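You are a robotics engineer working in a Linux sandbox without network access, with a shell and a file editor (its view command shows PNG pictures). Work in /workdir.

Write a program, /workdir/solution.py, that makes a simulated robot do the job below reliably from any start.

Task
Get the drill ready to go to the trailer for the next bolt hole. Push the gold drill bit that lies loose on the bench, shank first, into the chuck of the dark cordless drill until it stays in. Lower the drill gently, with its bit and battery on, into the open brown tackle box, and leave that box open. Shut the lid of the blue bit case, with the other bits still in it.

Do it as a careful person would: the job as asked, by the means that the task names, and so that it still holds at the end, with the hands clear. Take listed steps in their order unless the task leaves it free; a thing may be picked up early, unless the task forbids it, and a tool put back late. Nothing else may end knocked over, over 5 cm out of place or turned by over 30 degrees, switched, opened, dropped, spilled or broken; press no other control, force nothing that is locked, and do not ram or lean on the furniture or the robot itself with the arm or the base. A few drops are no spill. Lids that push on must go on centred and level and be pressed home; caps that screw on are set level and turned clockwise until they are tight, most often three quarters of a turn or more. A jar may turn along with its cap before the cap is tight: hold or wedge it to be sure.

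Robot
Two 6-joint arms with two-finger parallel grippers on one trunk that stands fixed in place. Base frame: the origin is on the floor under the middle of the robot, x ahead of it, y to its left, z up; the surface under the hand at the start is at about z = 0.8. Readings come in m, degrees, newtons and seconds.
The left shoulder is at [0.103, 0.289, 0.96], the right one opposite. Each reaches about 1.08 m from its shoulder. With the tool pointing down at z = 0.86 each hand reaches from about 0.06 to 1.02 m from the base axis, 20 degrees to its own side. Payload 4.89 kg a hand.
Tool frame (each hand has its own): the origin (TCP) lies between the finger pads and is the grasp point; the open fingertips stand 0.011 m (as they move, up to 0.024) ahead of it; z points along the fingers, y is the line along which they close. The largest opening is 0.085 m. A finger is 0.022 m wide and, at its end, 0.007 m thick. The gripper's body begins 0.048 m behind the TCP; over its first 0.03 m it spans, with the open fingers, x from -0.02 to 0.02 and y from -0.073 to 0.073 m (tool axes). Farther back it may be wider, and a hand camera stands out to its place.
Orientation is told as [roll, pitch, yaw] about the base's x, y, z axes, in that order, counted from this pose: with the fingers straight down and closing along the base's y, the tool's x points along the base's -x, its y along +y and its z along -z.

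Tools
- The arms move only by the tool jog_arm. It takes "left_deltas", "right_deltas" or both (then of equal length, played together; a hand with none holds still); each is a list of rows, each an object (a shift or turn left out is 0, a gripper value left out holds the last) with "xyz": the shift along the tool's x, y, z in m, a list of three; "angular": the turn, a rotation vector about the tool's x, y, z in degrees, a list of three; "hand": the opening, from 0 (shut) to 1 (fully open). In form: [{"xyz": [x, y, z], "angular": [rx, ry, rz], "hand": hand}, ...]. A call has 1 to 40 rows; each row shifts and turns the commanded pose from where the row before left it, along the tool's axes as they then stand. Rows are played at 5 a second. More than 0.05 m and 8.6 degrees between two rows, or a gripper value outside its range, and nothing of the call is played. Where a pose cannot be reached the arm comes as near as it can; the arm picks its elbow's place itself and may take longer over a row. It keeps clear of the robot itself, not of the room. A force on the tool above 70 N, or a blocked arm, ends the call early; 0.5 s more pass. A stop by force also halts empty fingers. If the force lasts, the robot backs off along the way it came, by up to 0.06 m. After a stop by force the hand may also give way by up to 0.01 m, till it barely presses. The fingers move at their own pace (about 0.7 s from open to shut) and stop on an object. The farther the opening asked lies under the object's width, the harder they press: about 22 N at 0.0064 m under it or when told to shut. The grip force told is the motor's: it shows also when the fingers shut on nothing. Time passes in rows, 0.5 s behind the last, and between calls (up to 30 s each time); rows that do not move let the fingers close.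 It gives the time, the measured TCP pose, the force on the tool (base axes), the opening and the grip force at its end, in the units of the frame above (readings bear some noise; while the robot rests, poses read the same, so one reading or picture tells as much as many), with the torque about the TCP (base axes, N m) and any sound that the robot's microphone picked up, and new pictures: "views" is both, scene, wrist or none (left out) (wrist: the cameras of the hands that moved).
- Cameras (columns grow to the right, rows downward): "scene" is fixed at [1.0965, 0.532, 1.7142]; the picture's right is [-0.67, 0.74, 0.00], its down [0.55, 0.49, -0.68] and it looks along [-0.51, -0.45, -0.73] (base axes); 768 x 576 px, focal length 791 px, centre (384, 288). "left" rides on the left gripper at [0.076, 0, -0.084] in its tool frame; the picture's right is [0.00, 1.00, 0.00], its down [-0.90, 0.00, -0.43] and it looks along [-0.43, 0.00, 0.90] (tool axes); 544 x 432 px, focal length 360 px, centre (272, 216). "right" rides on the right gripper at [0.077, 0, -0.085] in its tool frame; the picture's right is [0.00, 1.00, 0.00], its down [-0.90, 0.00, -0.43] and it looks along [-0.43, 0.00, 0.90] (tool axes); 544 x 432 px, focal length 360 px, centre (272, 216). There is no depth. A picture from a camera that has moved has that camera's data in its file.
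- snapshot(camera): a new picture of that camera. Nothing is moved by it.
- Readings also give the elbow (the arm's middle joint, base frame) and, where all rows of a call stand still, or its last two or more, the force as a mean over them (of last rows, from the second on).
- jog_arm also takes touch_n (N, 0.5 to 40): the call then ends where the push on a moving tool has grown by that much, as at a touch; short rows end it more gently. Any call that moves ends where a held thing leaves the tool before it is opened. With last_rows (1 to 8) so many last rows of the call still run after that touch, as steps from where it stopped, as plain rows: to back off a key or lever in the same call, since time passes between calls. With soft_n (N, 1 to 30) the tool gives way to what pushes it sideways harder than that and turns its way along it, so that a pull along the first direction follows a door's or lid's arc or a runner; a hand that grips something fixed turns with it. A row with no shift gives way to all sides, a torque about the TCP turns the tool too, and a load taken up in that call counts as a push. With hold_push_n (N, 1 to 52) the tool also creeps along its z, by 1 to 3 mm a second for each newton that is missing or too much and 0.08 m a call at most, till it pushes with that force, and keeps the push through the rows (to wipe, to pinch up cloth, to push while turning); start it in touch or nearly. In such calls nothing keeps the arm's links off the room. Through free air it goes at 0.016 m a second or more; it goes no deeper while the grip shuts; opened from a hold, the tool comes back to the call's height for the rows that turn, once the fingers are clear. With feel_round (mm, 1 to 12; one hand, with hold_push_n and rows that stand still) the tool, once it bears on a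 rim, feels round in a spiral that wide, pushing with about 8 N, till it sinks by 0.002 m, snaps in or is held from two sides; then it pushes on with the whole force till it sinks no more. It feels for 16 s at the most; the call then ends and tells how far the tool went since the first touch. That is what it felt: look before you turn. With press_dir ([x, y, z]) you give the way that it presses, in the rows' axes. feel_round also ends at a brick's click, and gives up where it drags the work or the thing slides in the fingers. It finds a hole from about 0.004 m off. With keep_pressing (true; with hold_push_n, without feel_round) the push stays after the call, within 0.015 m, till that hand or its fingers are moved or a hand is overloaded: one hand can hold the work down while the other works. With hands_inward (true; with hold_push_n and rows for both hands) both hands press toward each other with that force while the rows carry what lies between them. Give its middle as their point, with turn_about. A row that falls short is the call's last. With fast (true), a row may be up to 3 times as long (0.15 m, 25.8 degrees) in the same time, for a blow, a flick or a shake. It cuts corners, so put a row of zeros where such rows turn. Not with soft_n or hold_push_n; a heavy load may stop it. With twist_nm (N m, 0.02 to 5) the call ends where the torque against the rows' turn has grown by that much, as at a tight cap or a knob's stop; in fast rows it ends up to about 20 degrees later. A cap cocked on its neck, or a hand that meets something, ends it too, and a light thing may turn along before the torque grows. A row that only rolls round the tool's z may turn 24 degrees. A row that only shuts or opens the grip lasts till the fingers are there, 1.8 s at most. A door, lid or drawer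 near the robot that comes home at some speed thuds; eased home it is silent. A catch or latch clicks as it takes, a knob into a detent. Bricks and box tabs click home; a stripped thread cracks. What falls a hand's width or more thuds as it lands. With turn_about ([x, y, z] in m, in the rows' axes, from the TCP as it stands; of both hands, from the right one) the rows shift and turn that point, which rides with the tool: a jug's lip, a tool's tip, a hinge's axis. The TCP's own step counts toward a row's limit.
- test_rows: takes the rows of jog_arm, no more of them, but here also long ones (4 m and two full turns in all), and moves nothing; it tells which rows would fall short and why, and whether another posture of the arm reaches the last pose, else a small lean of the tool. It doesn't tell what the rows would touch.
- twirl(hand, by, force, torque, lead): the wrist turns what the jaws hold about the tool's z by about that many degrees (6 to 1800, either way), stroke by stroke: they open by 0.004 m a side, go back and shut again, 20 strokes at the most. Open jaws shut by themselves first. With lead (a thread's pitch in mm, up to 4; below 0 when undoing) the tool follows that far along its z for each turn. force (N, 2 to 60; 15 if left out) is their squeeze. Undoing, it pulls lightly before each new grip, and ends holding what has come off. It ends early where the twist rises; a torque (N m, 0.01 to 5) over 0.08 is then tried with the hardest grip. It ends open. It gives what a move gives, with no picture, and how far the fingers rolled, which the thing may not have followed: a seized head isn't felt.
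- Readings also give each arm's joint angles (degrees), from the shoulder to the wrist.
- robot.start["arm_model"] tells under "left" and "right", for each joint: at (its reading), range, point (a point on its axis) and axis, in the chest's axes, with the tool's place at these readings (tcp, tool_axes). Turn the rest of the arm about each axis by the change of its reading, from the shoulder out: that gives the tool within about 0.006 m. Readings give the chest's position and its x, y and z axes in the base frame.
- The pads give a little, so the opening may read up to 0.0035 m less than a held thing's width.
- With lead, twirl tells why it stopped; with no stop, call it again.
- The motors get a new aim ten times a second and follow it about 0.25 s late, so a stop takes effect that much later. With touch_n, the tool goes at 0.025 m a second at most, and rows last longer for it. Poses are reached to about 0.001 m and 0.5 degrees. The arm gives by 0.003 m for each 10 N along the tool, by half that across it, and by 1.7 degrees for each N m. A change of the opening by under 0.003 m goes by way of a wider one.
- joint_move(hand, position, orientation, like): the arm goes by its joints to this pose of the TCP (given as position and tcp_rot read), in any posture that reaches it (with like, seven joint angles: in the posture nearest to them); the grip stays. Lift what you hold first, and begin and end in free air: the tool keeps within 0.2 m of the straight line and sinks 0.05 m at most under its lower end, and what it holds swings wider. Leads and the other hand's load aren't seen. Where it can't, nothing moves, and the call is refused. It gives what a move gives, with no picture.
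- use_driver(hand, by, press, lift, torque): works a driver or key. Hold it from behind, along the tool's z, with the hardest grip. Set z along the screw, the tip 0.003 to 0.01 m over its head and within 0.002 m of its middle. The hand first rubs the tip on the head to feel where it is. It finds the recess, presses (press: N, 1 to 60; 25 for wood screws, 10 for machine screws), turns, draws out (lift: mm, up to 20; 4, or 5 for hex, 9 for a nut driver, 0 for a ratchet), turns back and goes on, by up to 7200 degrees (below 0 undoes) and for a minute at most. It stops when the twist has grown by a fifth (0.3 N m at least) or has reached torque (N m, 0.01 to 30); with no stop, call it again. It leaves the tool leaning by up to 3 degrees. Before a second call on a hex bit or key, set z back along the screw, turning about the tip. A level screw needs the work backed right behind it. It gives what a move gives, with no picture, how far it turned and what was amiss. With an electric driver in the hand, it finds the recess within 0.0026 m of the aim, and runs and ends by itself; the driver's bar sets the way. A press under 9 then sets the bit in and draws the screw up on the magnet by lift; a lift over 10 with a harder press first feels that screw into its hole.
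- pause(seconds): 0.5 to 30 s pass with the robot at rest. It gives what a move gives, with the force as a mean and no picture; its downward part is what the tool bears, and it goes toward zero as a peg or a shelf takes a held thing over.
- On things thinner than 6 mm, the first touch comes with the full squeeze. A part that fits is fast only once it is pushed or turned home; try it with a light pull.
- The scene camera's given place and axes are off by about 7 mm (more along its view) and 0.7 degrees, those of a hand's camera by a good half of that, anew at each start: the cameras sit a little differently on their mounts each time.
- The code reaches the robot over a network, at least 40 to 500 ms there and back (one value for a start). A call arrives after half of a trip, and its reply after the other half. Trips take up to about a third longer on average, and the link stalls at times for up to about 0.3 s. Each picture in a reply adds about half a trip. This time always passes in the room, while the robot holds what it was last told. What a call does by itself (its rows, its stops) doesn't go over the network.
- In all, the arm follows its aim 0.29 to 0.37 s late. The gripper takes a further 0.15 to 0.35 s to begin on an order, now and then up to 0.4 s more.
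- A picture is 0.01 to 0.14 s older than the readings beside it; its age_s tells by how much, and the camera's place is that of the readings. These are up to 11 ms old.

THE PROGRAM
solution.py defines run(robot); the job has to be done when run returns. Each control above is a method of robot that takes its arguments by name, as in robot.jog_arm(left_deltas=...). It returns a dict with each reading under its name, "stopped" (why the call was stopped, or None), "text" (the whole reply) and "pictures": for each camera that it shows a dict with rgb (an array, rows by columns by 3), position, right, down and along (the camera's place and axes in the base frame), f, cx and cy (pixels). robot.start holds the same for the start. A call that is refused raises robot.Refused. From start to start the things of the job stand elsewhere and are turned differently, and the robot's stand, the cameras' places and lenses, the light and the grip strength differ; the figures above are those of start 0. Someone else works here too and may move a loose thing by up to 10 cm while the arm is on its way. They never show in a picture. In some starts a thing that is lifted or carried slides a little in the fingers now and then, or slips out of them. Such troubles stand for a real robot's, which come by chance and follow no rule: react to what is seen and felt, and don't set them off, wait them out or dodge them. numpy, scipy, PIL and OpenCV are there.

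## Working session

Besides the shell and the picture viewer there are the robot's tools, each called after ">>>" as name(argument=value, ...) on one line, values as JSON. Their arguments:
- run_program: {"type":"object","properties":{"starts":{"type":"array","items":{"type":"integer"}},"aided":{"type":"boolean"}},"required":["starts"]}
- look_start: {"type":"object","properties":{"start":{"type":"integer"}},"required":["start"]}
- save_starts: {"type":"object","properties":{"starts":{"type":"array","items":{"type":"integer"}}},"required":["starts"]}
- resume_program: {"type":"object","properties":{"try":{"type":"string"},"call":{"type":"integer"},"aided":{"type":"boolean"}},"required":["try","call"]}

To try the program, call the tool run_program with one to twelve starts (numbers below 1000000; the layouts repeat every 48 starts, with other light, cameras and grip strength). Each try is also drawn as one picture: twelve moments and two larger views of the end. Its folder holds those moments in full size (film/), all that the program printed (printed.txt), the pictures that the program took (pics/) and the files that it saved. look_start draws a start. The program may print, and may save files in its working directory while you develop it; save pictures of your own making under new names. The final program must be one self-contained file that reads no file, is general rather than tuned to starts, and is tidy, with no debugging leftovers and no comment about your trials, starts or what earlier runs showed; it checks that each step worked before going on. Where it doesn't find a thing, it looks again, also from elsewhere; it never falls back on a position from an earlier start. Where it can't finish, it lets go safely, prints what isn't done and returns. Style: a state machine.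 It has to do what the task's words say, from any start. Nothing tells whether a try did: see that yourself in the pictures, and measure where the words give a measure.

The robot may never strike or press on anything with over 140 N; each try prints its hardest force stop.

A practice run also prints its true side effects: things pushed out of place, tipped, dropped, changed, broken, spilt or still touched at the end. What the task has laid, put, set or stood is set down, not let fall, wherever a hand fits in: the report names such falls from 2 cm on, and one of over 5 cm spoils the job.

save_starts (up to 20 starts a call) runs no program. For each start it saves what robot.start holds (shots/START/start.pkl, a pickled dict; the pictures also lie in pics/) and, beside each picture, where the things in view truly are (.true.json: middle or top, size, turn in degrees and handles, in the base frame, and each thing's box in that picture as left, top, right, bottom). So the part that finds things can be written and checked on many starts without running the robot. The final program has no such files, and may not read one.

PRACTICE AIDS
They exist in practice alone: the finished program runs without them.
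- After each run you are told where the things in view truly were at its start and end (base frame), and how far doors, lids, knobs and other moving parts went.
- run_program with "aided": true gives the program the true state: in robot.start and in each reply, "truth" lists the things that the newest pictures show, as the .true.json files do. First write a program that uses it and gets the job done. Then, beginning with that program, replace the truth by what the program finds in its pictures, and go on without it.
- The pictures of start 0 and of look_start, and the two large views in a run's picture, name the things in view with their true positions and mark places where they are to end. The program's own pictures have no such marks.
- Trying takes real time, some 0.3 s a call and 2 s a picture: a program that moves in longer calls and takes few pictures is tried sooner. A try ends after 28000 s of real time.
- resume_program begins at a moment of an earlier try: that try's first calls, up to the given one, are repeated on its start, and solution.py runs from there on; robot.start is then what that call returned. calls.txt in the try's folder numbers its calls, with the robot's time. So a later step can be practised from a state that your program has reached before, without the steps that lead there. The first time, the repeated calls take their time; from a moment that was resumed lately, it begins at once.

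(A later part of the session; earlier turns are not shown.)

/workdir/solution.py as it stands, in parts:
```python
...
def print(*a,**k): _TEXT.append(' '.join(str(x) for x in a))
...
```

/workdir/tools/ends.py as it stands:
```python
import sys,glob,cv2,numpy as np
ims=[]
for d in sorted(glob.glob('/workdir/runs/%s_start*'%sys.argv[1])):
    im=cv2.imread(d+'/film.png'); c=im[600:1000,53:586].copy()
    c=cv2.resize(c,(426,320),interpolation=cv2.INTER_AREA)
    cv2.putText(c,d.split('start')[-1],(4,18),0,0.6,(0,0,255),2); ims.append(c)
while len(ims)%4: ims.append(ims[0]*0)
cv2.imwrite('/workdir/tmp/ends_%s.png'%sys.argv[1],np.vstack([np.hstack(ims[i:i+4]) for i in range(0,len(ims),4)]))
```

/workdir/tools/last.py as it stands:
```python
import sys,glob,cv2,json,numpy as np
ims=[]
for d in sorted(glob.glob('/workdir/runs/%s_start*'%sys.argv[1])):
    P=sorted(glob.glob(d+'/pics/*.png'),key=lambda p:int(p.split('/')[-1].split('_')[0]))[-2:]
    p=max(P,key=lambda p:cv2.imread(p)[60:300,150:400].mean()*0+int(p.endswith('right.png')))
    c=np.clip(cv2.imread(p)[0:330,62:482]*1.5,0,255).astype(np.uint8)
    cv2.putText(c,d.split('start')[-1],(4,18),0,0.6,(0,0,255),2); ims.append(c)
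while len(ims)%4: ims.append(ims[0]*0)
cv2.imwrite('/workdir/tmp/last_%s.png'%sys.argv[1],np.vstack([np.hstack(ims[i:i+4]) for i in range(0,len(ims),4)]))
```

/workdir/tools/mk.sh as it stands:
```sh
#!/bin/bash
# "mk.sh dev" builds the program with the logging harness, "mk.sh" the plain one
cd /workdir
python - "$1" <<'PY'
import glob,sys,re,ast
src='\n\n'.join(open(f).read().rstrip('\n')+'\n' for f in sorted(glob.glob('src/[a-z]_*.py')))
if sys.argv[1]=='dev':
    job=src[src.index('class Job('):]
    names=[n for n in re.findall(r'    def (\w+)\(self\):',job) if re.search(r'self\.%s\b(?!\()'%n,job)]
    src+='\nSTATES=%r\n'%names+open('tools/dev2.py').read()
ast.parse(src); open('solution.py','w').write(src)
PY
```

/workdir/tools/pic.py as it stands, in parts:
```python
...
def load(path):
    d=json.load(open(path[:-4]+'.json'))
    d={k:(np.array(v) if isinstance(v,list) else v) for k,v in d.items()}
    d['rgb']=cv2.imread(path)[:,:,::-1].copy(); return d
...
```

>>> run_program(starts=[225228,96343,144025,348102,40], aided=true)

```text
start 225228: the program ran to its end; ended at 823 s after 360 calls; force stops 0; side effects: none; picture: runs/067_start225228/film.png
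truly, at the start (base frame, m): drill chuck middle [0.679, -0.028, 0.948], turned to -0.0 degrees (shut 0.0, open 360.0); black cordless drill middle [0.65, -0.011, 0.86], turned -119.0 degrees; tackle box top [0.901, -0.215, 0.804], turned 126.0 degrees; blue bit case lid middle [0.737, 0.352, 0.888], turned to 112.0 degrees (shut 0.0, open 112.0); tackle box lid middle [0.818, -0.1, 1.136], turned to 98.0 degrees (shut 0.0, open 98.0); drill clutch ring middle [0.69, -0.033, 0.913], turned to 0.0 degrees (shut 0.0, open 120.0); drill trigger middle [0.65, -0.011, 0.886], slid to -0.0 (shut 0.0, open 0.008); drill direction switch middle [0.668, -0.027, 0.873], slid to 0.005 (shut -0.005, open 0.005); drill battery middle [0.539, 0.051, 0.864], turned -119.0 degrees; large drill bit middle [0.505, -0.01, 0.805], turned -135.0 degrees
truly, at the end (base frame, m): drill chuck middle [0.92, -0.143, 0.952], turned to -0.2 degrees (shut 0.0, open 360.0); black cordless drill middle [0.909, -0.175, 0.864], turned -17.0 degrees; blue bit case lid middle [0.815, 0.274, 0.826], turned to -0.0 degrees (shut 0.0, open 112.0)
truly, parts that move: drill chuck turns from 0 (shut) to 360 (open) degrees: -0 at the start, -0.2 to -0 on the way, -0.2 at the end; blue bit case lid turns from 0 (shut) to 112 (open) degrees: 112 at the start, -0 to 112 on the way, -0 at the end; tackle box lid turns from 0 (shut) to 98 (open) degrees: 98 at the start, 98 to 98 on the way, 98 at the end; drill clutch ring turns from 0 (shut) to 120 (open) degrees: 0 at the start, 0 to 0 on the way, 0 at the end; drill trigger slides from 0 (shut) to 8 (open) mm: -0 at the start, -0 to -0 on the way, -0 at the end; drill direction switch slides from -5 (shut) to 5 (open) mm: 5 at the start, 5 to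 5 on the way, 5 at the end; blue bit case latch slides from 0 (shut) to 22 (open) mm: 0 at the start, 0 to 0 on the way, -0 at the end; drill speed switch slides from 0 (shut) to 10 (open) mm: 0 at the start, 0 to 0 on the way, 0 at the end
The job is done. / calls 360 setbacks 0 t 822

start 96343: the program ran to its end; ended at 808 s after 351 calls; force stops 0; side effects: none; picture: runs/067_start96343/film.png
truly, at the start (base frame, m): drill chuck middle [0.594, 0.055, 0.948], turned to -0.0 degrees (shut 0.0, open 360.0); black cordless drill middle [0.582, 0.023, 0.86], turned -20.0 degrees; tackle box top [0.746, -0.261, 0.804], turned 54.0 degrees; blue bit case lid middle [0.702, 0.246, 0.888], turned to 112.0 degrees (shut 0.0, open 112.0); tackle box lid middle [0.829, -0.145, 1.136], turned to 98.0 degrees (shut 0.0, open 98.0); drill battery middle [0.539, -0.096, 0.864], turned -20.0 degrees; drill trigger middle [0.582, 0.024, 0.886], slid to -0.0 (shut 0.0, open 0.008); drill clutch ring middle [0.598, 0.066, 0.913], turned to 0.0 degrees (shut 0.0, open 120.0); drill direction switch middle [0.595, 0.044, 0.873], slid to 0.005 (shut -0.005, open 0.005); large drill bit middle [0.47, -0.116, 0.805], turned -135.0 degrees; brown tackle box middle [0.748, -0.258, 0.895], turned 54.0 degrees; drill speed switch middle [0.613, 0.109, 0.891], slid to 0.0 (shut 0.0, open 0.01)
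truly, at the end (base frame, m): drill chuck middle [0.817, -0.255, 0.952], turned to 0.1 degrees (shut 0.0, open 360.0); black cordless drill middle [0.783, -0.256, 0.864], turned -89.0 degrees; blue bit case lid middle [0.78, 0.168, 0.826], turned to -0.0 degrees (shut 0.0, open 112.0)
truly, parts that move: drill chuck turns from 0 (shut) to 360 (open) degrees: -0 at the start, -0.2 to 0.2 on the way, 0.1 at the end; blue bit case lid turns from 0 (shut) to 112 (open) degrees: 112 at the start, -0 to 112 on the way, -0 at the end; tackle box lid turns from 0 (shut) to 98 (open) degrees: 98 at the start, 98 to 98 on the way, 98 at the end; drill trigger slides from 0 (shut) to 8 (open) mm: -0 at the start, -0 to -0 on the way, -0 at the end; drill clutch ring turns from 0 (shut) to 120 (open) degrees: 0 at the start, 0 to 0 on the way, 0 at the end; drill direction switch slides from -5 (shut) to 5 (open) mm: 5 at the start, 5 to 5 on the way, 5 at the end; drill speed switch slides from 0 (shut) to 10 (open) mm: 0 at the start, 0 to 0 on the way, 0 at the end; blue bit case latch slides from 0 (shut) to 22 (open) mm: 0 at the start, 0 to 0 on the way, 0 at the end
Setback: stopped in row 7 (left hand): the held thing left the tool; the commanded pose is / The job is done. / calls 351 setbacks 1 t 808

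start 144025: the program ran to its end; ended at 956 s after 419 calls; force stops 0; side effects: none; picture: runs/067_start144025/film.png
truly, at the start (base frame, m): drill chuck middle [0.704, -0.072, 0.828], turned to -6.3 degrees (shut 0.0, open 360.0); black cordless drill middle [0.704, 0.023, 0.832], turned -140.0 degrees; blue bit case lid middle [0.702, 0.317, 0.888], turned to 111.9 degrees (shut 0.0, open 112.0); tackle box lid middle [0.833, -0.379, 1.136], turned to 98.0 degrees (shut 0.0, open 98.0); drill speed switch middle [0.63, -0.039, 0.826], slid to 0.0 (shut 0.0, open 0.01); large drill bit middle [0.47, -0.045, 0.805], turned -135.0 degrees; drill clutch ring middle [0.68, -0.043, 0.828], turned to 0.0 degrees (shut 0.0, open 120.0); drill direction switch middle [0.686, 0.002, 0.835], slid to 0.005 (shut -0.005, open 0.005); thickest drill bit middle [0.736, 0.203, 0.809], turned -135.0 degrees; brown tackle box middle [0.832, -0.241, 0.895], turned -89.0 degrees; drill trigger middle [0.713, -0.002, 0.831], slid to -0.0 (shut 0.0, open 0.008); thick drill bit middle [0.76, 0.22, 0.808], turned -135.0 degrees
truly, at the end (base frame, m): drill chuck middle [0.89, -0.266, 0.952], turned to -5.5 degrees (shut 0.0, open 360.0); black cordless drill middle [0.858, -0.253, 0.864], turned -112.0 degrees; tackle box top [0.83, -0.237, 0.804], turned -89.0 degrees; blue bit case lid middle [0.78, 0.239, 0.826], turned to -0.0 degrees (shut 0.0, open 112.0)
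truly, parts that move: drill chuck turns from 0 (shut) to 360 (open) degrees: -6.3 at the start, -6.3 to -5.4 on the way, -5.5 at the end; blue bit case lid turns from 0 (shut) to 112 (open) degrees: 111.9 at the start, -0 to 111.9 on the way, -0 at the end; tackle box lid turns from 0 (shut) to 98 (open) degrees: 98 at the start, 98 to 98 on the way, 98 at the end; drill speed switch slides from 0 (shut) to 10 (open) mm: 0 at the start, 0 to 0 on the way, 0 at the end; drill clutch ring turns from 0 (shut) to 120 (open) degrees: 0 at the start, 0 to 0 on the way, 0 at the end; drill direction switch slides from -5 (shut) to 5 (open) mm: 5 at the start, 5 to 5 on the way, 5 at the end; drill trigger slides from 0 (shut) to 8 (open) mm: -0 at the start, -0 to -0 on the way, -0 at the end; blue bit case latch slides from 0 (shut) to 22 (open) mm: 0 at the start, 0 to 0 on the way, 0 at the end
The job is done. / calls 419 setbacks 0 t 956

start 348102: the program ran to its end; ended at 785 s after 349 calls; force stops 0; side effects: none; picture: runs/067_start348102/film.png
truly, at the start (base frame, m): drill chuck middle [0.435, 0.074, 0.948], turned to -0.0 degrees (shut 0.0, open 360.0); black cordless drill middle [0.462, 0.052, 0.86], turned 50.0 degrees; tackle box top [0.717, -0.206, 0.804], turned 127.0 degrees; blue bit case lid middle [0.702, 0.316, 0.888], turned to 112.0 degrees (shut 0.0, open 112.0); tackle box lid middle [0.631, -0.093, 1.136], turned to 98.0 degrees (shut 0.0, open 98.0); drill clutch ring middle [0.426, 0.082, 0.913], turned to 0.0 degrees (shut 0.0, open 120.0); drill speed switch middle [0.391, 0.11, 0.891], slid to 0.0 (shut 0.0, open 0.01); drill trigger middle [0.461, 0.053, 0.886], slid to -0.0 (shut 0.0, open 0.008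); drill battery middle [0.559, -0.029, 0.864], turned 50.0 degrees; drill direction switch middle [0.446, 0.072, 0.873], slid to 0.005 (shut -0.005, open 0.005); large drill bit middle [0.47, -0.045, 0.805], turned -135.0 degrees; brown tackle box middle [0.715, -0.203, 0.895], turned 127.0 degrees; thickest drill bit middle [0.736, 0.203, 0.809], turned -135.0 degrees; thick drill bit middle [0.759, 0.219, 0.808], turned -135.0 degrees
truly, at the end (base frame, m): drill chuck middle [0.737, -0.134, 0.952], turned to 0.1 degrees (shut 0.0, open 360.0); black cordless drill middle [0.727, -0.167, 0.864], turned -17.0 degrees; tackle box top [0.717, -0.206, 0.804], turned 127.0 degrees; blue bit case lid middle [0.78, 0.238, 0.826], turned to -0.0 degrees (shut 0.0, open 112.0)
truly, parts that move: drill chuck turns from 0 (shut) to 360 (open) degrees: -0 at the start, -0 to 0.2 on the way, 0.1 at the end; blue bit case lid turns from 0 (shut) to 112 (open) degrees: 112 at the start, -0 to 112 on the way, -0 at the end; tackle box lid turns from 0 (shut) to 98 (open) degrees: 98 at the start, 98 to 98 on the way, 98 at the end; drill clutch ring turns from 0 (shut) to 120 (open) degrees: 0 at the start, 0 to 0 on the way, 0 at the end; drill speed switch slides from 0 (shut) to 10 (open) mm: 0 at the start, 0 to 0 on the way, 0 at the end; drill trigger slides from 0 (shut) to 8 (open) mm: -0 at the start, -0 to -0 on the way, -0 at the end; drill direction switch slides from -5 (shut) to 5 (open) mm: 5 at the start, 5 to 5 on the way, 5 at the end; blue bit case latch slides from 0 (shut) to 22 (open) mm: 0 at the start, 0 to 0 on the way, 0 at the end
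The job is done. / calls 349 setbacks 0 t 785

start 40: the program ran to its end; ended at 642 s after 303 calls; force stops 0; side effects: none; picture: runs/067_start40/film.png
truly, at the start (base frame, m): drill chuck middle [0.529, 0.03, 0.948], turned to -0.0 degrees (shut 0.0, open 360.0); black cordless drill middle [0.555, 0.007, 0.86], turned 49.0 degrees; tackle box top [0.9, -0.12, 0.804], turned 56.0 degrees; blue bit case lid middle [0.737, 0.281, 0.888], turned to 112.0 degrees (shut 0.0, open 112.0); drill clutch ring middle [0.52, 0.038, 0.913], turned to 0.0 degrees (shut 0.0, open 120.0); drill trigger middle [0.554, 0.008, 0.886], slid to -0.0 (shut 0.0, open 0.008); drill battery middle [0.65, -0.076, 0.864], turned 49.0 degrees; drill direction switch middle [0.54, 0.027, 0.873], slid to 0.005 (shut -0.005, open 0.005); large drill bit middle [0.505, -0.081, 0.805], turned -135.0 degrees; brown tackle box middle [0.902, -0.116, 0.895], turned 56.0 degrees
truly, at the end (base frame, m): drill chuck middle [0.973, -0.114, 0.952], turned to 0.1 degrees (shut 0.0, open 360.0); black cordless drill middle [0.939, -0.115, 0.864], turned -88.0 degrees; tackle box top [0.9, -0.119, 0.804], turned 56.0 degrees; blue bit case lid middle [0.815, 0.203, 0.826], turned to -0.0 degrees (shut 0.0, open 112.0)
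truly, parts that move: drill chuck turns from 0 (shut) to 360 (open) degrees: -0 at the start, -0.1 to 0.1 on the way, 0.1 at the end; blue bit case lid turns from 0 (shut) to 112 (open) degrees: 112 at the start, -0 to 112 on the way, -0 at the end; drill clutch ring turns from 0 (shut) to 120 (open) degrees: 0 at the start, 0 to 0 on the way, 0 at the end; drill trigger slides from 0 (shut) to 8 (open) mm: -0 at the start, -0 to -0 on the way, -0 at the end; drill direction switch slides from -5 (shut) to 5 (open) mm: 5 at the start, 5 to 5 on the way, 5 at the end; drill speed switch slides from 0 (shut) to 10 (open) mm: 0 at the start, 0 to 0 on the way, 0 at the end; blue bit case latch slides from 0 (shut) to 22 (open) mm: 0 at the start, 0 to 0 on the way, -0 at the end; tackle box lid turns from 0 (shut) to 98 (open) degrees: 98 at the start, 98 to 98 on the way, 98 at the end
The job is done. / calls 303 setbacks 0 t 642
```

```bash
cd /workdir && tools/mk.sh && cp solution.py tmp/final_v4.py && rm -rf tmp/src_v12 && cp -r src tmp/src_v12 && md5sum solution.py && grep -n "pick_bit" -A8 runs/067_start96343/log.txt | cut -c1-230 | head -40; cat > tmp/slips.py <<'E'
import pickle, numpy as np, glob
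np.set_printoptions(precision=1,suppress=True,linewidth=200)
rows=[]
for f in sorted(glob.glob('runs/*/log.pkl')):
    try: L=pickle.load(open(f,'rb'))
    except Exception: continue
    C=[e for e in L if e['kind'] in('call','state')]
    state=None; cur=None
    for e in C:
        if e['kind']=='state':
            state=e['name']
            if cur and state in('try_bit','press_tip','lay_bit_down'): rows.append(cur); cur=None
            continue
        if e['name']!='jog_arm': continue
        h='left' if 'left_deltas' in e['kw'] else 'right'; r=e['r']
        if state=='pick_bit' and e['kw'][h+'_deltas'][0].get('hand')==0.0 and r[h+'_gripper_width']>0.005:
            cur=dict(run=f.split('/')[1],h=h,z=r[h+'_position'][2],tilt=float(np.hypot(*r[h+'_tcp_rot'][:2])),w=r[h+'_gripper_width'],g=r[h+'_grip_force'],t=r['time_s'],slip=None)
        elif cur and r.get('stopped') and 'left the tool' in r['stopped']:
            cur['slip']=(state,round(r['time_s']-cur['t'],1),round(r[cur['h']+'_position'][2],3),round(float(np.hypot(*r[cur['h']+'_tcp_rot'][:2])))); rows.append(cur); cur=None
ok=[r for r in rows if not r['slip']]; bad=[r for r in rows if r['slip']]
for name,g in(('held',ok),('slipped',bad)):
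    A=np.array([[1000*(r['z']-0.011*np.sin(np.radians(r['tilt']))),r['tilt'],1000*r['w'],r['g']] for r in g]); print(name,len(g),'mean',A.mean(0),'min',A.min(0),'max',A.max(0))
for r in bad: print(r['run'],r['h'],r['z'],round(r['tilt']),r['w'],r['g'],r['slip'])
E
python tmp/slips.py
```

```text
fccd581c51ebe7c6939322d322e680e5  solution.py
7:[34] t=87 pick_bit
8-      box [1.79 2.56] 0.2 | case [-1.48  1.16] lid 112.1/112.0 | drill0 [-0.6  3.8 -1.3] [0.3 0.1 0.2] | bit [ 0.47  0.19 -0.09] | sup 0.62 0.86 0.95 0.83 0.59 cpu 3
9-[55] t=141 present_bit
10-   [56] stop: stopped in row 7 (left hand): the held thing left the tool; the commanded pose is now the measured one
11-        touch_n 6 f [0.2 0.2 0. ] tq [0.01 0.   0.01] w 0.0 g 27.9 q [ 39.9  20.1   0.   99.7 120.4  87.1  -9.5]
12-Setback: stopped in row 7 (left hand): the held thing left the tool; the commanded pose is now the measured one
13-[56] t=146 recover
14-      box [1.79 2.56] 0.2 | case [-1.48  1.16] lid 112.1/112.0 | drill0 [-0.6  3.8 -1.3] [0.3 0.1 0.2] | bit [ 62.62 -64.05  -0.5 ] | sup 0.62 0.86 0.95 0.83 0.59 cpu 0
15-[57] t=147 survey
--
19:[87] t=218 pick_bit
20-      box [2.04 3.11] 0.2 | case [-1.61  0.86] lid 112.0/112.0 | drill0 [-0.5  3.8 -1.3] [0.3 0.1 0.2] | bit [ 1.56 -1.2   0.2 ] | sup 0.62 0.86 0.95 0.83 0.90 cpu 9
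21-[112] t=275 present_bit
22-      box [2.04 3.11] 0.2 | case [-1.61  0.86] lid 112.0/112.0 | drill0 [-0.5  3.8 -1.3] [0.3 0.1 0.2] | bit [-1.   -1.95 -1.27] | sup 0.62 0.86 0.95 0.83 0.90 cpu 8
23-[120] t=296 insert_bit
24-      # hole [-0.02  0.76 -0.28] c 0.61 cos -0.69
25-      # hole [-0.02  0.76 -0.28] c 0.61 cos -0.69
26-      # hole [ 0.48  0.76 -0.28] c 0.57 cos -0.83
27-   [137] stop: stopped in row 14 (left hand): the force on the tool changed by as much as was asked; the commanded pose now lTraceback (most recent call last):
  File "/workdir/tmp/slips.py", line 7, in <module>
    C=[e for e in L if e['kind'] in('call','state')]
                       ~^^^^^^^^
KeyError: 'kind'
```

```bash
cd /workdir && sed -i "s/if e\['kind'\] in('call','state')/if isinstance(e,dict) and e.get('kind') in('call','state')/" tmp/slips.py && python tmp/slips.py
```

```text
held 29 mean [824.9   4.3   9.2  35.5] min [824.    0.    8.8  24. ] max [825.7   8.3   9.4  45. ]
slipped 11 mean [825.2   6.6   9.2  40.1] min [824.4   0.2   9.   35.1] max [826.3   8.3   9.3  45.2]
056_start418521 right 0.8262 8 0.0093 42.3 ('present_bit', 10.8, 1.027, 28)
057_start372911 right 0.8252 0 0.0092 42.6 ('present_bit', 13.9, 0.987, 37)
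057_start372911 right 0.8257 0 0.009 43.1 ('pick_bit', 6.2, 0.889, 2)
057_start372911 left 0.8265 8 0.0092 42.9 ('pick_bit', 2.7, 0.854, 8)
057_start372911 left 0.8272 8 0.009 42.9 ('pick_bit', 6.5, 0.899, 8)
057_start437598 right 0.8259 8 0.0091 45.2 ('pick_bit', 2.2, 0.849, 8)
061_start48028 right 0.8259 8 0.0093 35.6 ('pick_bit', 2.6, 0.856, 8)
061_start48028 right 0.8266 8 0.0091 36.2 ('present_bit', 14.8, 0.942, 9)
061_start48028 right 0.8278 8 0.0093 35.6 ('present_bit', 14.6, 0.895, 20)
061_start96028 right 0.8271 8 0.009 39.2 ('present_bit', 8.2, 0.907, 8)
067_start96343 left 0.8267 8 0.0092 35.1 ('present_bit', 11.3, 0.924, 3)
```

>>> run_program(starts=[831188,277462,408791,195914,913227,645175,384681,717551,662665,679756,683550,929841])

```text
start 831188: the program ran to its end; ended at 666 s after 293 calls; force stops 0; side effects: none; picture: runs/068_start831188/film.png
truly, at the start (base frame, m): drill chuck middle [0.397, 0.14, 0.948], turned to -0.0 degrees (shut 0.0, open 360.0); black cordless drill middle [0.427, 0.125, 0.86], turned 62.0 degrees; tackle box top [0.656, -0.132, 0.804], turned 43.0 degrees; blue bit case lid middle [0.667, 0.352, 0.888], turned to 112.0 degrees (shut 0.0, open 112.0); brown tackle box middle [0.659, -0.129, 0.895], turned 43.0 degrees; tackle box lid middle [0.76, -0.034, 1.136], turned to 98.0 degrees (shut 0.0, open 98.0); drill clutch ring middle [0.386, 0.146, 0.913], turned to 0.0 degrees (shut 0.0, open 120.0); drill battery middle [0.539, 0.066, 0.864], turned 62.0 degrees; drill trigger middle [0.426, 0.125, 0.886], slid to -0.0 (shut 0.0, open 0.008); drill direction switch middle [0.408, 0.14, 0.873], slid to 0.005 (shut -0.005, open 0.005); thickest drill bit middle [0.701, 0.238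, 0.809], turned -135.0 degrees; thick drill bit middle [0.724, 0.255, 0.808], turned -135.0 degrees
truly, at the end (base frame, m): drill chuck middle [0.729, -0.14, 0.952], turned to -0.1 degrees (shut 0.0, open 360.0); black cordless drill middle [0.695, -0.133, 0.864], turned -101.0 degrees; blue bit case lid middle [0.745, 0.274, 0.826], turned to -0.0 degrees (shut 0.0, open 112.0)
truly, parts that move: drill chuck turns from 0 (shut) to 360 (open) degrees: -0 at the start, -0.2 to -0 on the way, -0.1 at the end; blue bit case lid turns from 0 (shut) to 112 (open) degrees: 112 at the start, -0 to 112 on the way, -0 at the end; tackle box lid turns from 0 (shut) to 98 (open) degrees: 98 at the start, 98 to 98 on the way, 98 at the end; drill clutch ring turns from 0 (shut) to 120 (open) degrees: 0 at the start, 0 to 0 on the way, 0 at the end; drill trigger slides from 0 (shut) to 8 (open) mm: -0 at the start, -0 to -0 on the way, -0 at the end; drill direction switch slides from -5 (shut) to 5 (open) mm: 5 at the start, 5 to 5 on the way, 5 at the end; drill speed switch slides from 0 (shut) to 10 (open) mm: 0 at the start, 0 to 0 on the way, 0 at the end; blue bit case latch slides from 0 (shut) to 22 (open) mm: 0 at the start, 0 to 0 on the way, 0 at the end
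The job is done.

start 277462: the program ran to its end; ended at 759 s after 330 calls; force stops 0; side effects: none; picture: runs/068_start277462/film.png
truly, at the start (base frame, m): drill chuck middle [0.422, 0.066, 0.948], turned to -0.0 degrees (shut 0.0, open 360.0); black cordless drill middle [0.455, 0.072, 0.86], turned 100.0 degrees; tackle box top [0.78, -0.295, 0.804], turned -12.0 degrees; blue bit case lid middle [0.702, 0.246, 0.888], turned to 112.0 degrees (shut 0.0, open 112.0); drill clutch ring middle [0.41, 0.064, 0.913], turned to 0.0 degrees (shut 0.0, open 120.0); drill trigger middle [0.455, 0.072, 0.886], slid to -0.0 (shut 0.0, open 0.008); drill battery middle [0.58, 0.095, 0.864], turned 100.0 degrees; drill direction switch middle [0.43, 0.073, 0.873], slid to 0.005 (shut -0.005, open 0.005); large drill bit middle [0.47, -0.116, 0.805], turned -135.0 degrees; brown tackle box middle [0.784, -0.296, 0.895], turned -12.0 degrees; tackle box lid middle [0.919, -0.324, 1.136], turned to 98.0 degrees (shut 0.0, open 98.0)
truly, at the end (base frame, m): drill chuck middle [0.812, -0.361, 0.952], turned to 0.0 degrees (shut 0.0, open 360.0); black cordless drill middle [0.798, -0.33, 0.864], turned -156.0 degrees; tackle box top [0.78, -0.295, 0.804], turned -12.0 degrees; blue bit case lid middle [0.78, 0.168, 0.826], turned to -0.0 degrees (shut 0.0, open 112.0)
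truly, parts that move: drill chuck turns from 0 (shut) to 360 (open) degrees: -0 at the start, -0 to -0 on the way, 0 at the end; blue bit case lid turns from 0 (shut) to 112 (open) degrees: 112 at the start, -0 to 112 on the way, -0 at the end; drill clutch ring turns from 0 (shut) to 120 (open) degrees: 0 at the start, 0 to 0 on the way, 0 at the end; drill trigger slides from 0 (shut) to 8 (open) mm: -0 at the start, -0 to -0 on the way, -0 at the end; drill direction switch slides from -5 (shut) to 5 (open) mm: 5 at the start, 5 to 5 on the way, 5 at the end; tackle box lid turns from 0 (shut) to 98 (open) degrees: 98 at the start, 98 to 98 on the way, 98 at the end; drill speed switch slides from 0 (shut) to 10 (open) mm: 0 at the start, 0 to 0 on the way, 0 at the end; blue bit case latch slides from 0 (shut) to 22 (open) mm: 0 at the start, 0 to 0 on the way, 0 at the end
The job is done.

start 408791: the program ran to its end; ended at 703 s after 284 calls; force stops 0; side effects: none; picture: runs/068_start408791/film.png
truly, at the start (base frame, m): drill chuck middle [0.65, 0.099, 0.948], turned to -0.0 degrees (shut 0.0, open 360.0); black cordless drill middle [0.668, 0.07, 0.86], turned 31.0 degrees; tackle box top [0.972, -0.08, 0.804], turned -37.0 degrees; blue bit case lid middle [0.737, 0.352, 0.888], turned to 112.0 degrees (shut 0.0, open 112.0); drill clutch ring middle [0.644, 0.109, 0.913], turned to 0.0 degrees (shut 0.0, open 120.0); drill speed switch middle [0.62, 0.148, 0.891], slid to 0.0 (shut 0.0, open 0.01); large drill bit middle [0.505, -0.01, 0.805], turned -135.0 degrees; drill trigger middle [0.667, 0.07, 0.886], slid to -0.0 (shut 0.0, open 0.008); drill direction switch middle [0.659, 0.093, 0.873], slid to 0.005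 (shut -0.005, open 0.005); drill battery middle [0.733, -0.039, 0.864], turned 31.0 degrees; thickest drill bit middle [0.771, 0.238, 0.809], turned -135.0 degrees; thick drill bit middle [0.795, 0.255, 0.808], turned -135.0 degrees; blue bit case middle [0.811, 0.278, 0.811], turned -135.0 degrees; medium drill bit middle [0.82, 0.269, 0.807], turned -135.0 degrees
truly, at the end (base frame, m): drill chuck middle [0.968, 0.002, 0.952], turned to -0.1 degrees (shut 0.0, open 360.0); black cordless drill middle [0.966, -0.032, 0.864], turned -5.0 degrees; tackle box top [0.972, -0.08, 0.804], turned -37.0 degrees; blue bit case lid middle [0.815, 0.274, 0.826], turned to -0.0 degrees (shut 0.0, open 112.0)
truly, parts that move: drill chuck turns from 0 (shut) to 360 (open) degrees: -0 at the start, -0.2 to 0.2 on the way, -0.1 at the end; blue bit case lid turns from 0 (shut) to 112 (open) degrees: 112 at the start, -0 to 112 on the way, -0 at the end; drill clutch ring turns from 0 (shut) to 120 (open) degrees: 0 at the start, 0 to 0 on the way, 0 at the end; drill speed switch slides from 0 (shut) to 10 (open) mm: 0 at the start, 0 to 0 on the way, 0 at the end; drill trigger slides from 0 (shut) to 8 (open) mm: -0 at the start, -0 to -0 on the way, -0 at the end; drill direction switch slides from -5 (shut) to 5 (open) mm: 5 at the start, 5 to 5 on the way, 5 at the end; blue bit case latch slides from 0 (shut) to 22 (open) mm: 0 at the start, 0 to 0 on the way, -0 at the end; tackle box lid turns from 0 (shut) to 98 (open) degrees: 98 at the start, 98 to 98 on the way, 98 at the end
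The job is done.

start 195914: the program ran to its end; ended at 827 s after 347 calls; force stops 0; side effects: none; picture: runs/068_start195914/film.png
truly, at the start (base frame, m): drill chuck middle [0.473, 0.253, 0.948], turned to -0.0 degrees (shut 0.0, open 360.0); black cordless drill middle [0.485, 0.221, 0.86], turned 20.0 degrees; tackle box top [0.694, -0.115, 0.804], turned 134.0 degrees; blue bit case lid middle [0.702, 0.387, 0.888], turned to 112.0 degrees (shut 0.0, open 112.0); brown tackle box middle [0.692, -0.112, 0.895], turned 134.0 degrees; tackle box lid middle [0.596, -0.012, 1.136], turned to 98.0 degrees (shut 0.0, open 98.0); drill clutch ring middle [0.469, 0.264, 0.913], turned to 0.0 degrees (shut 0.0, open 120.0); drill speed switch middle [0.454, 0.307, 0.891], slid to 0.0 (shut 0.0, open 0.01); drill trigger middle [0.485, 0.222, 0.886], slid to -0.0 (shut 0.0, open 0.008); drill direction switch middle [0.481, 0.246, 0.873], slid to 0.005 (shut -0.005, open 0.005); drill battery middle [0.529, 0.102, 0.864], turned 20.0 degrees; large drill bit middle [0.47, 0.025, 0.805], turned -135.0 degrees
truly, at the end (base frame, m): drill chuck middle [0.703, -0.042, 0.952], turned to 0.1 degrees (shut 0.0, open 360.0); black cordless drill middle [0.697, -0.075, 0.864], turned -10.0 degrees; tackle box top [0.694, -0.115, 0.804], turned 134.0 degrees; blue bit case lid middle [0.78, 0.309, 0.826], turned to -0.0 degrees (shut 0.0, open 112.0)
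truly, parts that move: drill chuck turns from 0 (shut) to 360 (open) degrees: -0 at the start, -0 to 0.1 on the way, 0.1 at the end; blue bit case lid turns from 0 (shut) to 112 (open) degrees: 112 at the start, -0 to 112 on the way, -0 at the end; tackle box lid turns from 0 (shut) to 98 (open) degrees: 98 at the start, 98 to 98 on the way, 98 at the end; drill clutch ring turns from 0 (shut) to 120 (open) degrees: 0 at the start, 0 to 0 on the way, 0 at the end; drill speed switch slides from 0 (shut) to 10 (open) mm: 0 at the start, 0 to 0 on the way, 0 at the end; drill trigger slides from 0 (shut) to 8 (open) mm: -0 at the start, -0 to -0 on the way, -0 at the end; drill direction switch slides from -5 (shut) to 5 (open) mm: 5 at the start, 5 to 5 on the way, 5 at the end; blue bit case latch slides from 0 (shut) to 22 (open) mm: 0 at the start, 0 to 0 on the way, -0 at the end
The job is done.

start 913227: the program ran to its end; ended at 819 s after 338 calls; force stops 0; side effects: none; picture: runs/068_start913227/film.png
truly, at the start (base frame, m): drill chuck middle [0.529, 0.133, 0.948], turned to -0.0 degrees (shut 0.0, open 360.0); black cordless drill middle [0.553, 0.157, 0.86], turned 136.0 degrees; tackle box top [0.776, -0.133, 0.804], turned 139.0 degrees; blue bit case lid middle [0.702, 0.387, 0.888], turned to 112.0 degrees (shut 0.0, open 112.0); tackle box lid middle [0.669, -0.04, 1.136], turned to 98.0 degrees (shut 0.0, open 98.0); brown tackle box middle [0.773, -0.13, 0.895], turned 139.0 degrees; drill battery middle [0.64, 0.249, 0.864], turned 136.0 degrees; drill clutch ring middle [0.521, 0.124, 0.913], turned to 0.0 degrees (shut 0.0, open 120.0); drill trigger middle [0.552, 0.157, 0.886], slid to -0.0 (shut 0.0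, open 0.008); drill direction switch middle [0.532, 0.143, 0.873], slid to 0.005 (shut -0.005, open 0.005); large drill bit middle [0.47, 0.025, 0.805], turned -135.0 degrees
truly, at the end (base frame, m): drill chuck middle [0.781, -0.056, 0.952], turned to 0.0 degrees (shut 0.0, open 360.0); black cordless drill middle [0.778, -0.09, 0.864], turned -5.0 degrees; blue bit case lid middle [0.78, 0.309, 0.826], turned to -0.0 degrees (shut 0.0, open 112.0)
truly, parts that move: drill chuck turns from 0 (shut) to 360 (open) degrees: -0 at the start, -0.1 to -0 on the way, 0 at the end; blue bit case lid turns from 0 (shut) to 112 (open) degrees: 112 at the start, -0 to 112 on the way, -0 at the end; tackle box lid turns from 0 (shut) to 98 (open) degrees: 98 at the start, 98 to 98 on the way, 98 at the end; drill clutch ring turns from 0 (shut) to 120 (open) degrees: 0 at the start, 0 to 0 on the way, 0 at the end; drill trigger slides from 0 (shut) to 8 (open) mm: -0 at the start, -0 to -0 on the way, -0 at the end; drill direction switch slides from -5 (shut) to 5 (open) mm: 5 at the start, 5 to 5 on the way, 5 at the end; drill speed switch slides from 0 (shut) to 10 (open) mm: 0 at the start, 0 to 0 on the way, 0 at the end; blue bit case latch slides from 0 (shut) to 22 (open) mm: 0 at the start, 0 to 0 on the way, 0 at the end
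The job is done.

start 645175: the program ran to its end; ended at 744 s after 342 calls; force stops 0; side effects: none; picture: runs/068_start645175/film.png
truly, at the start (base frame, m): drill chuck middle [0.594, 0.055, 0.948], turned to -0.0 degrees (shut 0.0, open 360.0); black cordless drill middle [0.582, 0.023, 0.86], turned -20.0 degrees; tackle box top [0.746, -0.261, 0.804], turned 54.0 degrees; blue bit case lid middle [0.702, 0.246, 0.888], turned to 112.0 degrees (shut 0.0, open 112.0); tackle box lid middle [0.829, -0.145, 1.136], turned to 98.0 degrees (shut 0.0, open 98.0); drill battery middle [0.539, -0.096, 0.864], turned -20.0 degrees; drill trigger middle [0.582, 0.024, 0.886], slid to -0.0 (shut 0.0, open 0.008); drill speed switch middle [0.613, 0.109, 0.891], slid to 0.0 (shut 0.0, open 0.01); drill clutch ring middle [0.598, 0.066, 0.913], turned to 0.0 degrees (shut 0.0, open 120.0); brown tackle box middle [0.748, -0.258, 0.895], turned 54.0 degrees; large drill bit middle [0.47, -0.116, 0.805], turned -135.0 degrees; drill direction switch middle [0.595, 0.044, 0.873], slid to 0.005 (shut -0.005, open 0.005); blue bit case middle [0.776, 0.172, 0.811], turned -135.0 degrees; thick drill bit middle [0.759, 0.148, 0.808], turned -135.0 degrees; medium drill bit middle [0.785, 0.163, 0.807], turned -135.0 degrees; thickest drill bit middle [0.736, 0.132, 0.809], turned -135.0 degrees
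truly, at the end (base frame, m): drill chuck middle [0.82, -0.256, 0.952], turned to 0.1 degrees (shut 0.0, open 360.0); black cordless drill middle [0.786, -0.256, 0.864], turned -90.0 degrees; blue bit case lid middle [0.78, 0.168, 0.826], turned to -0.0 degrees (shut 0.0, open 112.0)
truly, parts that move: drill chuck turns from 0 (shut) to 360 (open) degrees: -0 at the start, -0.1 to 0.1 on the way, 0.1 at the end; blue bit case lid turns from 0 (shut) to 112 (open) degrees: 112 at the start, -0 to 112 on the way, -0 at the end; tackle box lid turns from 0 (shut) to 98 (open) degrees: 98 at the start, 98 to 98 on the way, 98 at the end; drill trigger slides from 0 (shut) to 8 (open) mm: -0 at the start, -0 to -0 on the way, -0 at the end; drill speed switch slides from 0 (shut) to 10 (open) mm: 0 at the start, 0 to 0 on the way, 0 at the end; drill clutch ring turns from 0 (shut) to 120 (open) degrees: 0 at the start, 0 to 0 on the way, 0 at the end; drill direction switch slides from -5 (shut) to 5 (open) mm: 5 at the start, 5 to 5 on the way, 5 at the end; blue bit case latch slides from 0 (shut) to 22 (open) mm: 0 at the start, 0 to 0 on the way, 0 at the end
The job is done.

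start 384681: the program ran to its end; ended at 710 s after 319 calls; force stops 0; side effects: none; picture: runs/068_start384681/film.png
truly, at the start (base frame, m): drill chuck middle [0.484, 0.163, 0.948], turned to -0.0 degrees (shut 0.0, open 360.0); black cordless drill middle [0.483, 0.129, 0.86], turned -1.0 degrees; tackle box top [0.796, -0.158, 0.804], turned 158.0 degrees; blue bit case lid middle [0.667, 0.352, 0.888], turned to 112.0 degrees (shut 0.0, open 112.0); tackle box lid middle [0.665, -0.105, 1.136], turned to 98.0 degrees (shut 0.0, open 98.0); brown tackle box middle [0.793, -0.157, 0.895], turned 158.0 degrees; drill clutch ring middle [0.484, 0.175, 0.913], turned to 0.0 degrees (shut 0.0, open 120.0); drill speed switch middle [0.485, 0.22, 0.891], slid to 0.0 (shut 0.0, open 0.01); drill trigger middle [0.483, 0.129, 0.886], slid to -0.0 (shut 0.0, open 0.008); drill direction switch middle [0.489, 0.153, 0.873], slid to 0.005 (shut -0.005, open 0.005); drill battery middle [0.482, 0.002, 0.864], turned -1.0 degrees; large drill bit middle [0.434, -0.01, 0.805], turned -135.0 degrees
truly, at the end (base frame, m): drill chuck middle [0.773, -0.084, 0.952], turned to 0.0 degrees (shut 0.0, open 360.0); black cordless drill middle [0.781, -0.118, 0.864], turned 14.0 degrees; blue bit case lid middle [0.745, 0.274, 0.826], turned to -0.0 degrees (shut 0.0, open 112.0)
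truly, parts that move: drill chuck turns from 0 (shut) to 360 (open) degrees: -0 at the start, -0.1 to 0.1 on the way, 0 at the end; blue bit case lid turns from 0 (shut) to 112 (open) degrees: 112 at the start, -0 to 112 on the way, -0 at the end; tackle box lid turns from 0 (shut) to 98 (open) degrees: 98 at the start, 98 to 98 on the way, 98 at the end; drill clutch ring turns from 0 (shut) to 120 (open) degrees: 0 at the start, 0 to 0 on the way, 0 at the end; drill speed switch slides from 0 (shut) to 10 (open) mm: 0 at the start, 0 to 0 on the way, 0 at the end; drill trigger slides from 0 (shut) to 8 (open) mm: -0 at the start, -0 to -0 on the way, -0 at the end; drill direction switch slides from -5 (shut) to 5 (open) mm: 5 at the start, 5 to 5 on the way, 5 at the end; blue bit case latch slides from 0 (shut) to 22 (open) mm: 0 at the start, 0 to 0 on the way, 0 at the end
The job is done.

start 717551: the program ran to its end; ended at 792 s after 318 calls; force stops 0; side effects: none; picture: runs/068_start717551/film.png
truly, at the start (base frame, m): drill chuck middle [0.632, 0.073, 0.948], turned to -0.0 degrees (shut 0.0, open 360.0); black cordless drill middle [0.612, 0.1, 0.86], turned -142.0 degrees; blue bit case lid middle [0.702, 0.316, 0.888], turned to 112.0 degrees (shut 0.0, open 112.0); tackle box lid middle [0.702, -0.074, 1.136], turned to 98.0 degrees (shut 0.0, open 98.0); drill battery middle [0.534, 0.2, 0.864], turned -142.0 degrees; drill trigger middle [0.612, 0.099, 0.886], slid to -0.0 (shut 0.0, open 0.008); drill clutch ring middle [0.64, 0.063, 0.913], turned to 0.0 degrees (shut 0.0, open 120.0); drill speed switch middle [0.668, 0.028, 0.891], slid to 0.0 (shut 0.0, open 0.01); drill direction switch middle [0.623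, 0.077, 0.873], slid to 0.005 (shut -0.005, open 0.005); large drill bit middle [0.47, -0.045, 0.805], turned -135.0 degrees; thickest drill bit middle [0.736, 0.203, 0.809], turned -135.0 degrees; brown tackle box middle [0.821, -0.144, 0.895], turned 150.0 degrees; thick drill bit middle [0.759, 0.219, 0.808], turned -135.0 degrees; blue bit case middle [0.776, 0.243, 0.811], turned -135.0 degrees; medium drill bit middle [0.785, 0.233, 0.807], turned -135.0 degrees; thin drill bit middle [0.807, 0.251, 0.806], turned -135.0 degrees
truly, at the end (base frame, m): drill chuck middle [0.812, -0.065, 0.952], turned to 2.1 degrees (shut 0.0, open 360.0); black cordless drill middle [0.816, -0.099, 0.864], turned 6.0 degrees; blue bit case lid middle [0.78, 0.238, 0.826], turned to -0.0 degrees (shut 0.0, open 112.0)
truly, parts that move: drill chuck turns from 0 (shut) to 360 (open) degrees: -0 at the start, -0.4 to 2.1 on the way, 2.1 at the end; blue bit case lid turns from 0 (shut) to 112 (open) degrees: 112 at the start, -0 to 112 on the way, -0 at the end; tackle box lid turns from 0 (shut) to 98 (open) degrees: 98 at the start, 98 to 98 on the way, 98 at the end; drill trigger slides from 0 (shut) to 8 (open) mm: -0 at the start, -0 to -0 on the way, -0 at the end; drill clutch ring turns from 0 (shut) to 120 (open) degrees: 0 at the start, 0 to 0 on the way, 0 at the end; drill speed switch slides from 0 (shut) to 10 (open) mm: 0 at the start, 0 to 0 on the way, 0 at the end; drill direction switch slides from -5 (shut) to 5 (open) mm: 5 at the start, 5 to 5 on the way, 5 at the end; blue bit case latch slides from 0 (shut) to 22 (open) mm: 0 at the start, 0 to 0 on the way, 0 at the end
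Setback: stopped in row 11 (right hand): the held thing left the tool; the commanded pose is now the measured one
The job is done.

start 662665: the program ran to its end; ended at 1026 s after 439 calls; force stops 0; side effects: none; picture: runs/068_start662665/film.png
truly, at the start (base frame, m): drill chuck middle [0.704, -0.072, 0.828], turned to -6.3 degrees (shut 0.0, open 360.0); black cordless drill middle [0.704, 0.024, 0.832], turned -140.0 degrees; blue bit case lid middle [0.702, 0.317, 0.888], turned to 111.9 degrees (shut 0.0, open 112.0); tackle box lid middle [0.833, -0.379, 1.136], turned to 98.0 degrees (shut 0.0, open 98.0); drill speed switch middle [0.63, -0.039, 0.826], slid to 0.0 (shut 0.0, open 0.01); large drill bit middle [0.47, -0.045, 0.805], turned -135.0 degrees; drill clutch ring middle [0.68, -0.043, 0.828], turned to 0.0 degrees (shut 0.0, open 120.0); drill direction switch middle [0.686, 0.002, 0.835], slid to 0.005 (shut -0.005, open 0.005); drill trigger middle [0.713, -0.001, 0.831], slid to -0.0 (shut 0.0, open 0.008); brown tackle box middle [0.832, -0.241, 0.895], turned -89.0 degrees
truly, at the end (base frame, m): drill chuck middle [0.894, -0.26, 0.952], turned to -4.5 degrees (shut 0.0, open 360.0); black cordless drill middle [0.862, -0.248, 0.864], turned -111.0 degrees; blue bit case lid middle [0.78, 0.239, 0.826], turned to -0.0 degrees (shut 0.0, open 112.0)
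truly, parts that move: drill chuck turns from 0 (shut) to 360 (open) degrees: -6.3 at the start, -6.3 to -4.4 on the way, -4.5 at the end; blue bit case lid turns from 0 (shut) to 112 (open) degrees: 111.9 at the start, -0 to 111.9 on the way, -0 at the end; tackle box lid turns from 0 (shut) to 98 (open) degrees: 98 at the start, 98 to 98 on the way, 98 at the end; drill speed switch slides from 0 (shut) to 10 (open) mm: 0 at the start, 0 to 0.1 on the way, 0.1 at the end; drill clutch ring turns from 0 (shut) to 120 (open) degrees: 0 at the start, 0 to 0 on the way, 0 at the end; drill direction switch slides from -5 (shut) to 5 (open) mm: 5 at the start, 5 to 5 on the way, 5 at the end; drill trigger slides from 0 (shut) to 8 (open) mm: -0 at the start, -0 to -0 on the way, -0 at the end; blue bit case latch slides from 0 (shut) to 22 (open) mm: 0 at the start, 0 to 0 on the way, 0 at the end
Setback: stopped in row 10 (right hand): the held thing left the tool; the commanded pose is now the measured one
The job is done.

start 679756: the program ran to its end; ended at 889 s after 384 calls; force stops 0; side effects: none; picture: runs/068_start679756/film.png
truly, at the start (base frame, m): drill chuck middle [0.558, 0.042, 0.828], turned to 1.4 degrees (shut 0.0, open 360.0); black cordless drill middle [0.613, 0.12, 0.832], turned -175.0 degrees; blue bit case lid middle [0.703, 0.387, 0.888], turned to 111.9 degrees (shut 0.0, open 112.0); tackle box lid middle [0.709, -0.042, 1.136], turned to 98.0 degrees (shut 0.0, open 98.0); brown tackle box middle [0.778, -0.161, 0.895], turned 120.0 degrees
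truly, at the end (base frame, m): drill chuck middle [0.806, -0.093, 0.952], turned to 0.2 degrees (shut 0.0, open 360.0); black cordless drill middle [0.793, -0.125, 0.864], turned -23.0 degrees; tackle box top [0.78, -0.165, 0.804], turned 120.0 degrees; blue bit case lid middle [0.781, 0.31, 0.826], turned to -0.0 degrees (shut 0.0, open 112.0)
truly, parts that move: drill chuck turns from 0 (shut) to 360 (open) degrees: 1.4 at the start, -0.1 to 1.4 on the way, 0.2 at the end; blue bit case lid turns from 0 (shut) to 112 (open) degrees: 111.9 at the start, -0 to 111.9 on the way, -0 at the end; tackle box lid turns from 0 (shut) to 98 (open) degrees: 98 at the start, 98 to 98 on the way, 98 at the end; drill direction switch slides from -5 (shut) to 5 (open) mm: 5 at the start, 5 to 5 on the way, 5 at the end; blue bit case latch slides from 0 (shut) to 22 (open) mm: 0 at the start, 0 to 0 on the way, 0 at the end; drill trigger slides from 0 (shut) to 8 (open) mm: -0 at the start, -0 to -0 on the way, -0 at the end; drill clutch ring turns from 0 (shut) to 120 (open) degrees: 0 at the start, 0 to 0 on the way, 0 at the end; drill speed switch slides from 0 (shut) to 10 (open) mm: 0 at the start, 0 to 0 on the way, 0 at the end
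The job is done.

start 683550: the program ran to its end; ended at 971 s after 393 calls; force stops 0; side effects: none; picture: runs/068_start683550/film.png
truly, at the start (base frame, m): drill chuck middle [0.517, 0.112, 0.828], turned to 1.4 degrees (shut 0.0, open 360.0); black cordless drill middle [0.602, 0.155, 0.832], turned 157.0 degrees; blue bit case lid middle [0.773, 0.316, 0.888], turned to 112.0 degrees (shut 0.0, open 112.0); large drill bit middle [0.54, -0.045, 0.805], turned -135.0 degrees; drill battery middle [0.693, 0.067, 0.838], turned 157.0 degrees; drill trigger middle [0.584, 0.136, 0.831], slid to -0.0 (shut 0.0, open 0.008); drill clutch ring middle [0.532, 0.146, 0.828], turned to 0.0 degrees (shut 0.0, open 120.0); drill direction switch middle [0.575, 0.162, 0.835], slid to 0.0049 (shut -0.005, open 0.005); drill speed switch middle [0.513, 0.193, 0.826], slid to 0.0 (shut 0.0, open 0.01)
truly, at the end (base frame, m): drill chuck middle [1.02, -0.181, 0.952], turned to 0.4 degrees (shut 0.0, open 360.0); black cordless drill middle [0.99, -0.165, 0.864], turned -118.0 degrees; blue bit case lid middle [0.851, 0.238, 0.826], turned to -0.0 degrees (shut 0.0, open 112.0)
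truly, parts that move: drill chuck turns from 0 (shut) to 360 (open) degrees: 1.4 at the start, -0 to 1.4 on the way, 0.4 at the end; blue bit case lid turns from 0 (shut) to 112 (open) degrees: 112 at the start, -0 to 112 on the way, -0 at the end; drill trigger slides from 0 (shut) to 8 (open) mm: -0 at the start, -0 to -0 on the way, -0 at the end; drill clutch ring turns from 0 (shut) to 120 (open) degrees: 0 at the start, 0 to 0 on the way, 0 at the end; drill direction switch slides from -5 (shut) to 5 (open) mm: 4.9 at the start, 4.9 to 5 on the way, 5 at the end; drill speed switch slides from 0 (shut) to 10 (open) mm: 0 at the start, 0 to 0 on the way, 0 at the end; blue bit case latch slides from 0 (shut) to 22 (open) mm: 0 at the start, 0 to 0 on the way, -0 at the end; tackle box lid turns from 0 (shut) to 98 (open) degrees: 98 at the start, 98 to 98 on the way, 98 at the end
The job is done.

start 929841: the program ran to its end; ended at 1246 s after 544 calls; force stops 0; side effects: none; picture: runs/068_start929841/film.png
truly, at the start (base frame, m): drill chuck middle [0.627, -0.05, 0.828], turned to -2.0 degrees (shut 0.0, open 360.0); black cordless drill middle [0.65, 0.042, 0.832], turned -154.0 degrees; tackle box top [0.761, -0.234, 0.804], turned 178.0 degrees; blue bit case lid middle [0.739, 0.282, 0.888], turned to 112.0 degrees (shut 0.0, open 112.0); tackle box lid middle [0.619, -0.228, 1.136], turned to 98.0 degrees (shut 0.0, open 98.0); large drill bit middle [0.505, -0.081, 0.805], turned -135.0 degrees; drill speed switch middle [0.563, -0.001, 0.826], slid to 0.0 (shut 0.0, open 0.01); drill clutch ring middle [0.611, -0.017, 0.828], turned to 0.0 degrees (shut 0.0, open 120.0); drill direction switch middle [0.627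, 0.026, 0.835], slid to 0.005 (shut -0.005, open 0.005); drill trigger middle [0.653, 0.016, 0.831], slid to -0.0 (shut 0.0, open 0.008); brown tackle box middle [0.757, -0.233, 0.895], turned 178.0 degrees
truly, at the end (base frame, m): drill chuck middle [0.795, -0.166, 0.952], turned to -0.6 degrees (shut 0.0, open 360.0); black cordless drill middle [0.775, -0.194, 0.864], turned -37.0 degrees; tackle box top [0.761, -0.234, 0.804], turned 178.0 degrees; blue bit case lid middle [0.817, 0.204, 0.826], turned to -0.0 degrees (shut 0.0, open 112.0)
truly, parts that move: drill chuck turns from 0 (shut) to 360 (open) degrees: -2 at the start, -2 to 0.7 on the way, -0.6 at the end; blue bit case lid turns from 0 (shut) to 112 (open) degrees: 112 at the start, -0 to 112 on the way, -0 at the end; tackle box lid turns from 0 (shut) to 98 (open) degrees: 98 at the start, 98 to 98 on the way, 98 at the end; drill speed switch slides from 0 (shut) to 10 (open) mm: 0 at the start, 0 to 0 on the way, 0 at the end; drill clutch ring turns from 0 (shut) to 120 (open) degrees: 0 at the start, 0 to 0 on the way, 0 at the end; drill direction switch slides from -5 (shut) to 5 (open) mm: 5 at the start, 5 to 5 on the way, 5 at the end; drill trigger slides from 0 (shut) to 8 (open) mm: -0 at the start, -0 to -0 on the way, -0 at the end; blue bit case latch slides from 0 (shut) to 22 (open) mm: 0 at the start, 0 to 0 on the way, 0 at the end
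Setback: stopped in row 12 (left hand): the arm was blocked (upper arm on something outside); the commanded pose is now the measured one
Setback: stopped in row 3 (left hand): the arm was blocked (upper arm on something outside); the commanded pose is now the measured one
Setback: no way to go on was found
Setback: no way to go on was found
Setback: no way to go on was found
Setback: no way to go on was found
Setback: no way to go on was found
Setback: no way to go on was found
The job is done.
```

```bash
cd /workdir && md5sum solution.py tmp/final_v4.py && ls runs | tail -13 && python tools/last.py 068 && python tools/ends.py 068 && cat runs/068_start929841/printed.txt
```

```text
fccd581c51ebe7c6939322d322e680e5  solution.py
fccd581c51ebe7c6939322d322e680e5  tmp/final_v4.py
067_start96343
068_start195914
068_start277462
068_start384681
068_start408791
068_start645175
068_start662665
068_start679756
068_start683550
068_start717551
068_start831188
068_start913227
068_start929841
Setback: stopped in row 12 (left hand): the arm was blocked (upper arm on something outside); the commanded pose is now the measured one
Setback: stopped in row 3 (left hand): the arm was blocked (upper arm on something outside); the commanded pose is now the measured one
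Setback: no way to go on was found
Setback: no way to go on was found
Setback: no way to go on was found
Setback: no way to go on was found
Setback: no way to go on was found
Setback: no way to go on was found
The job is done.
```

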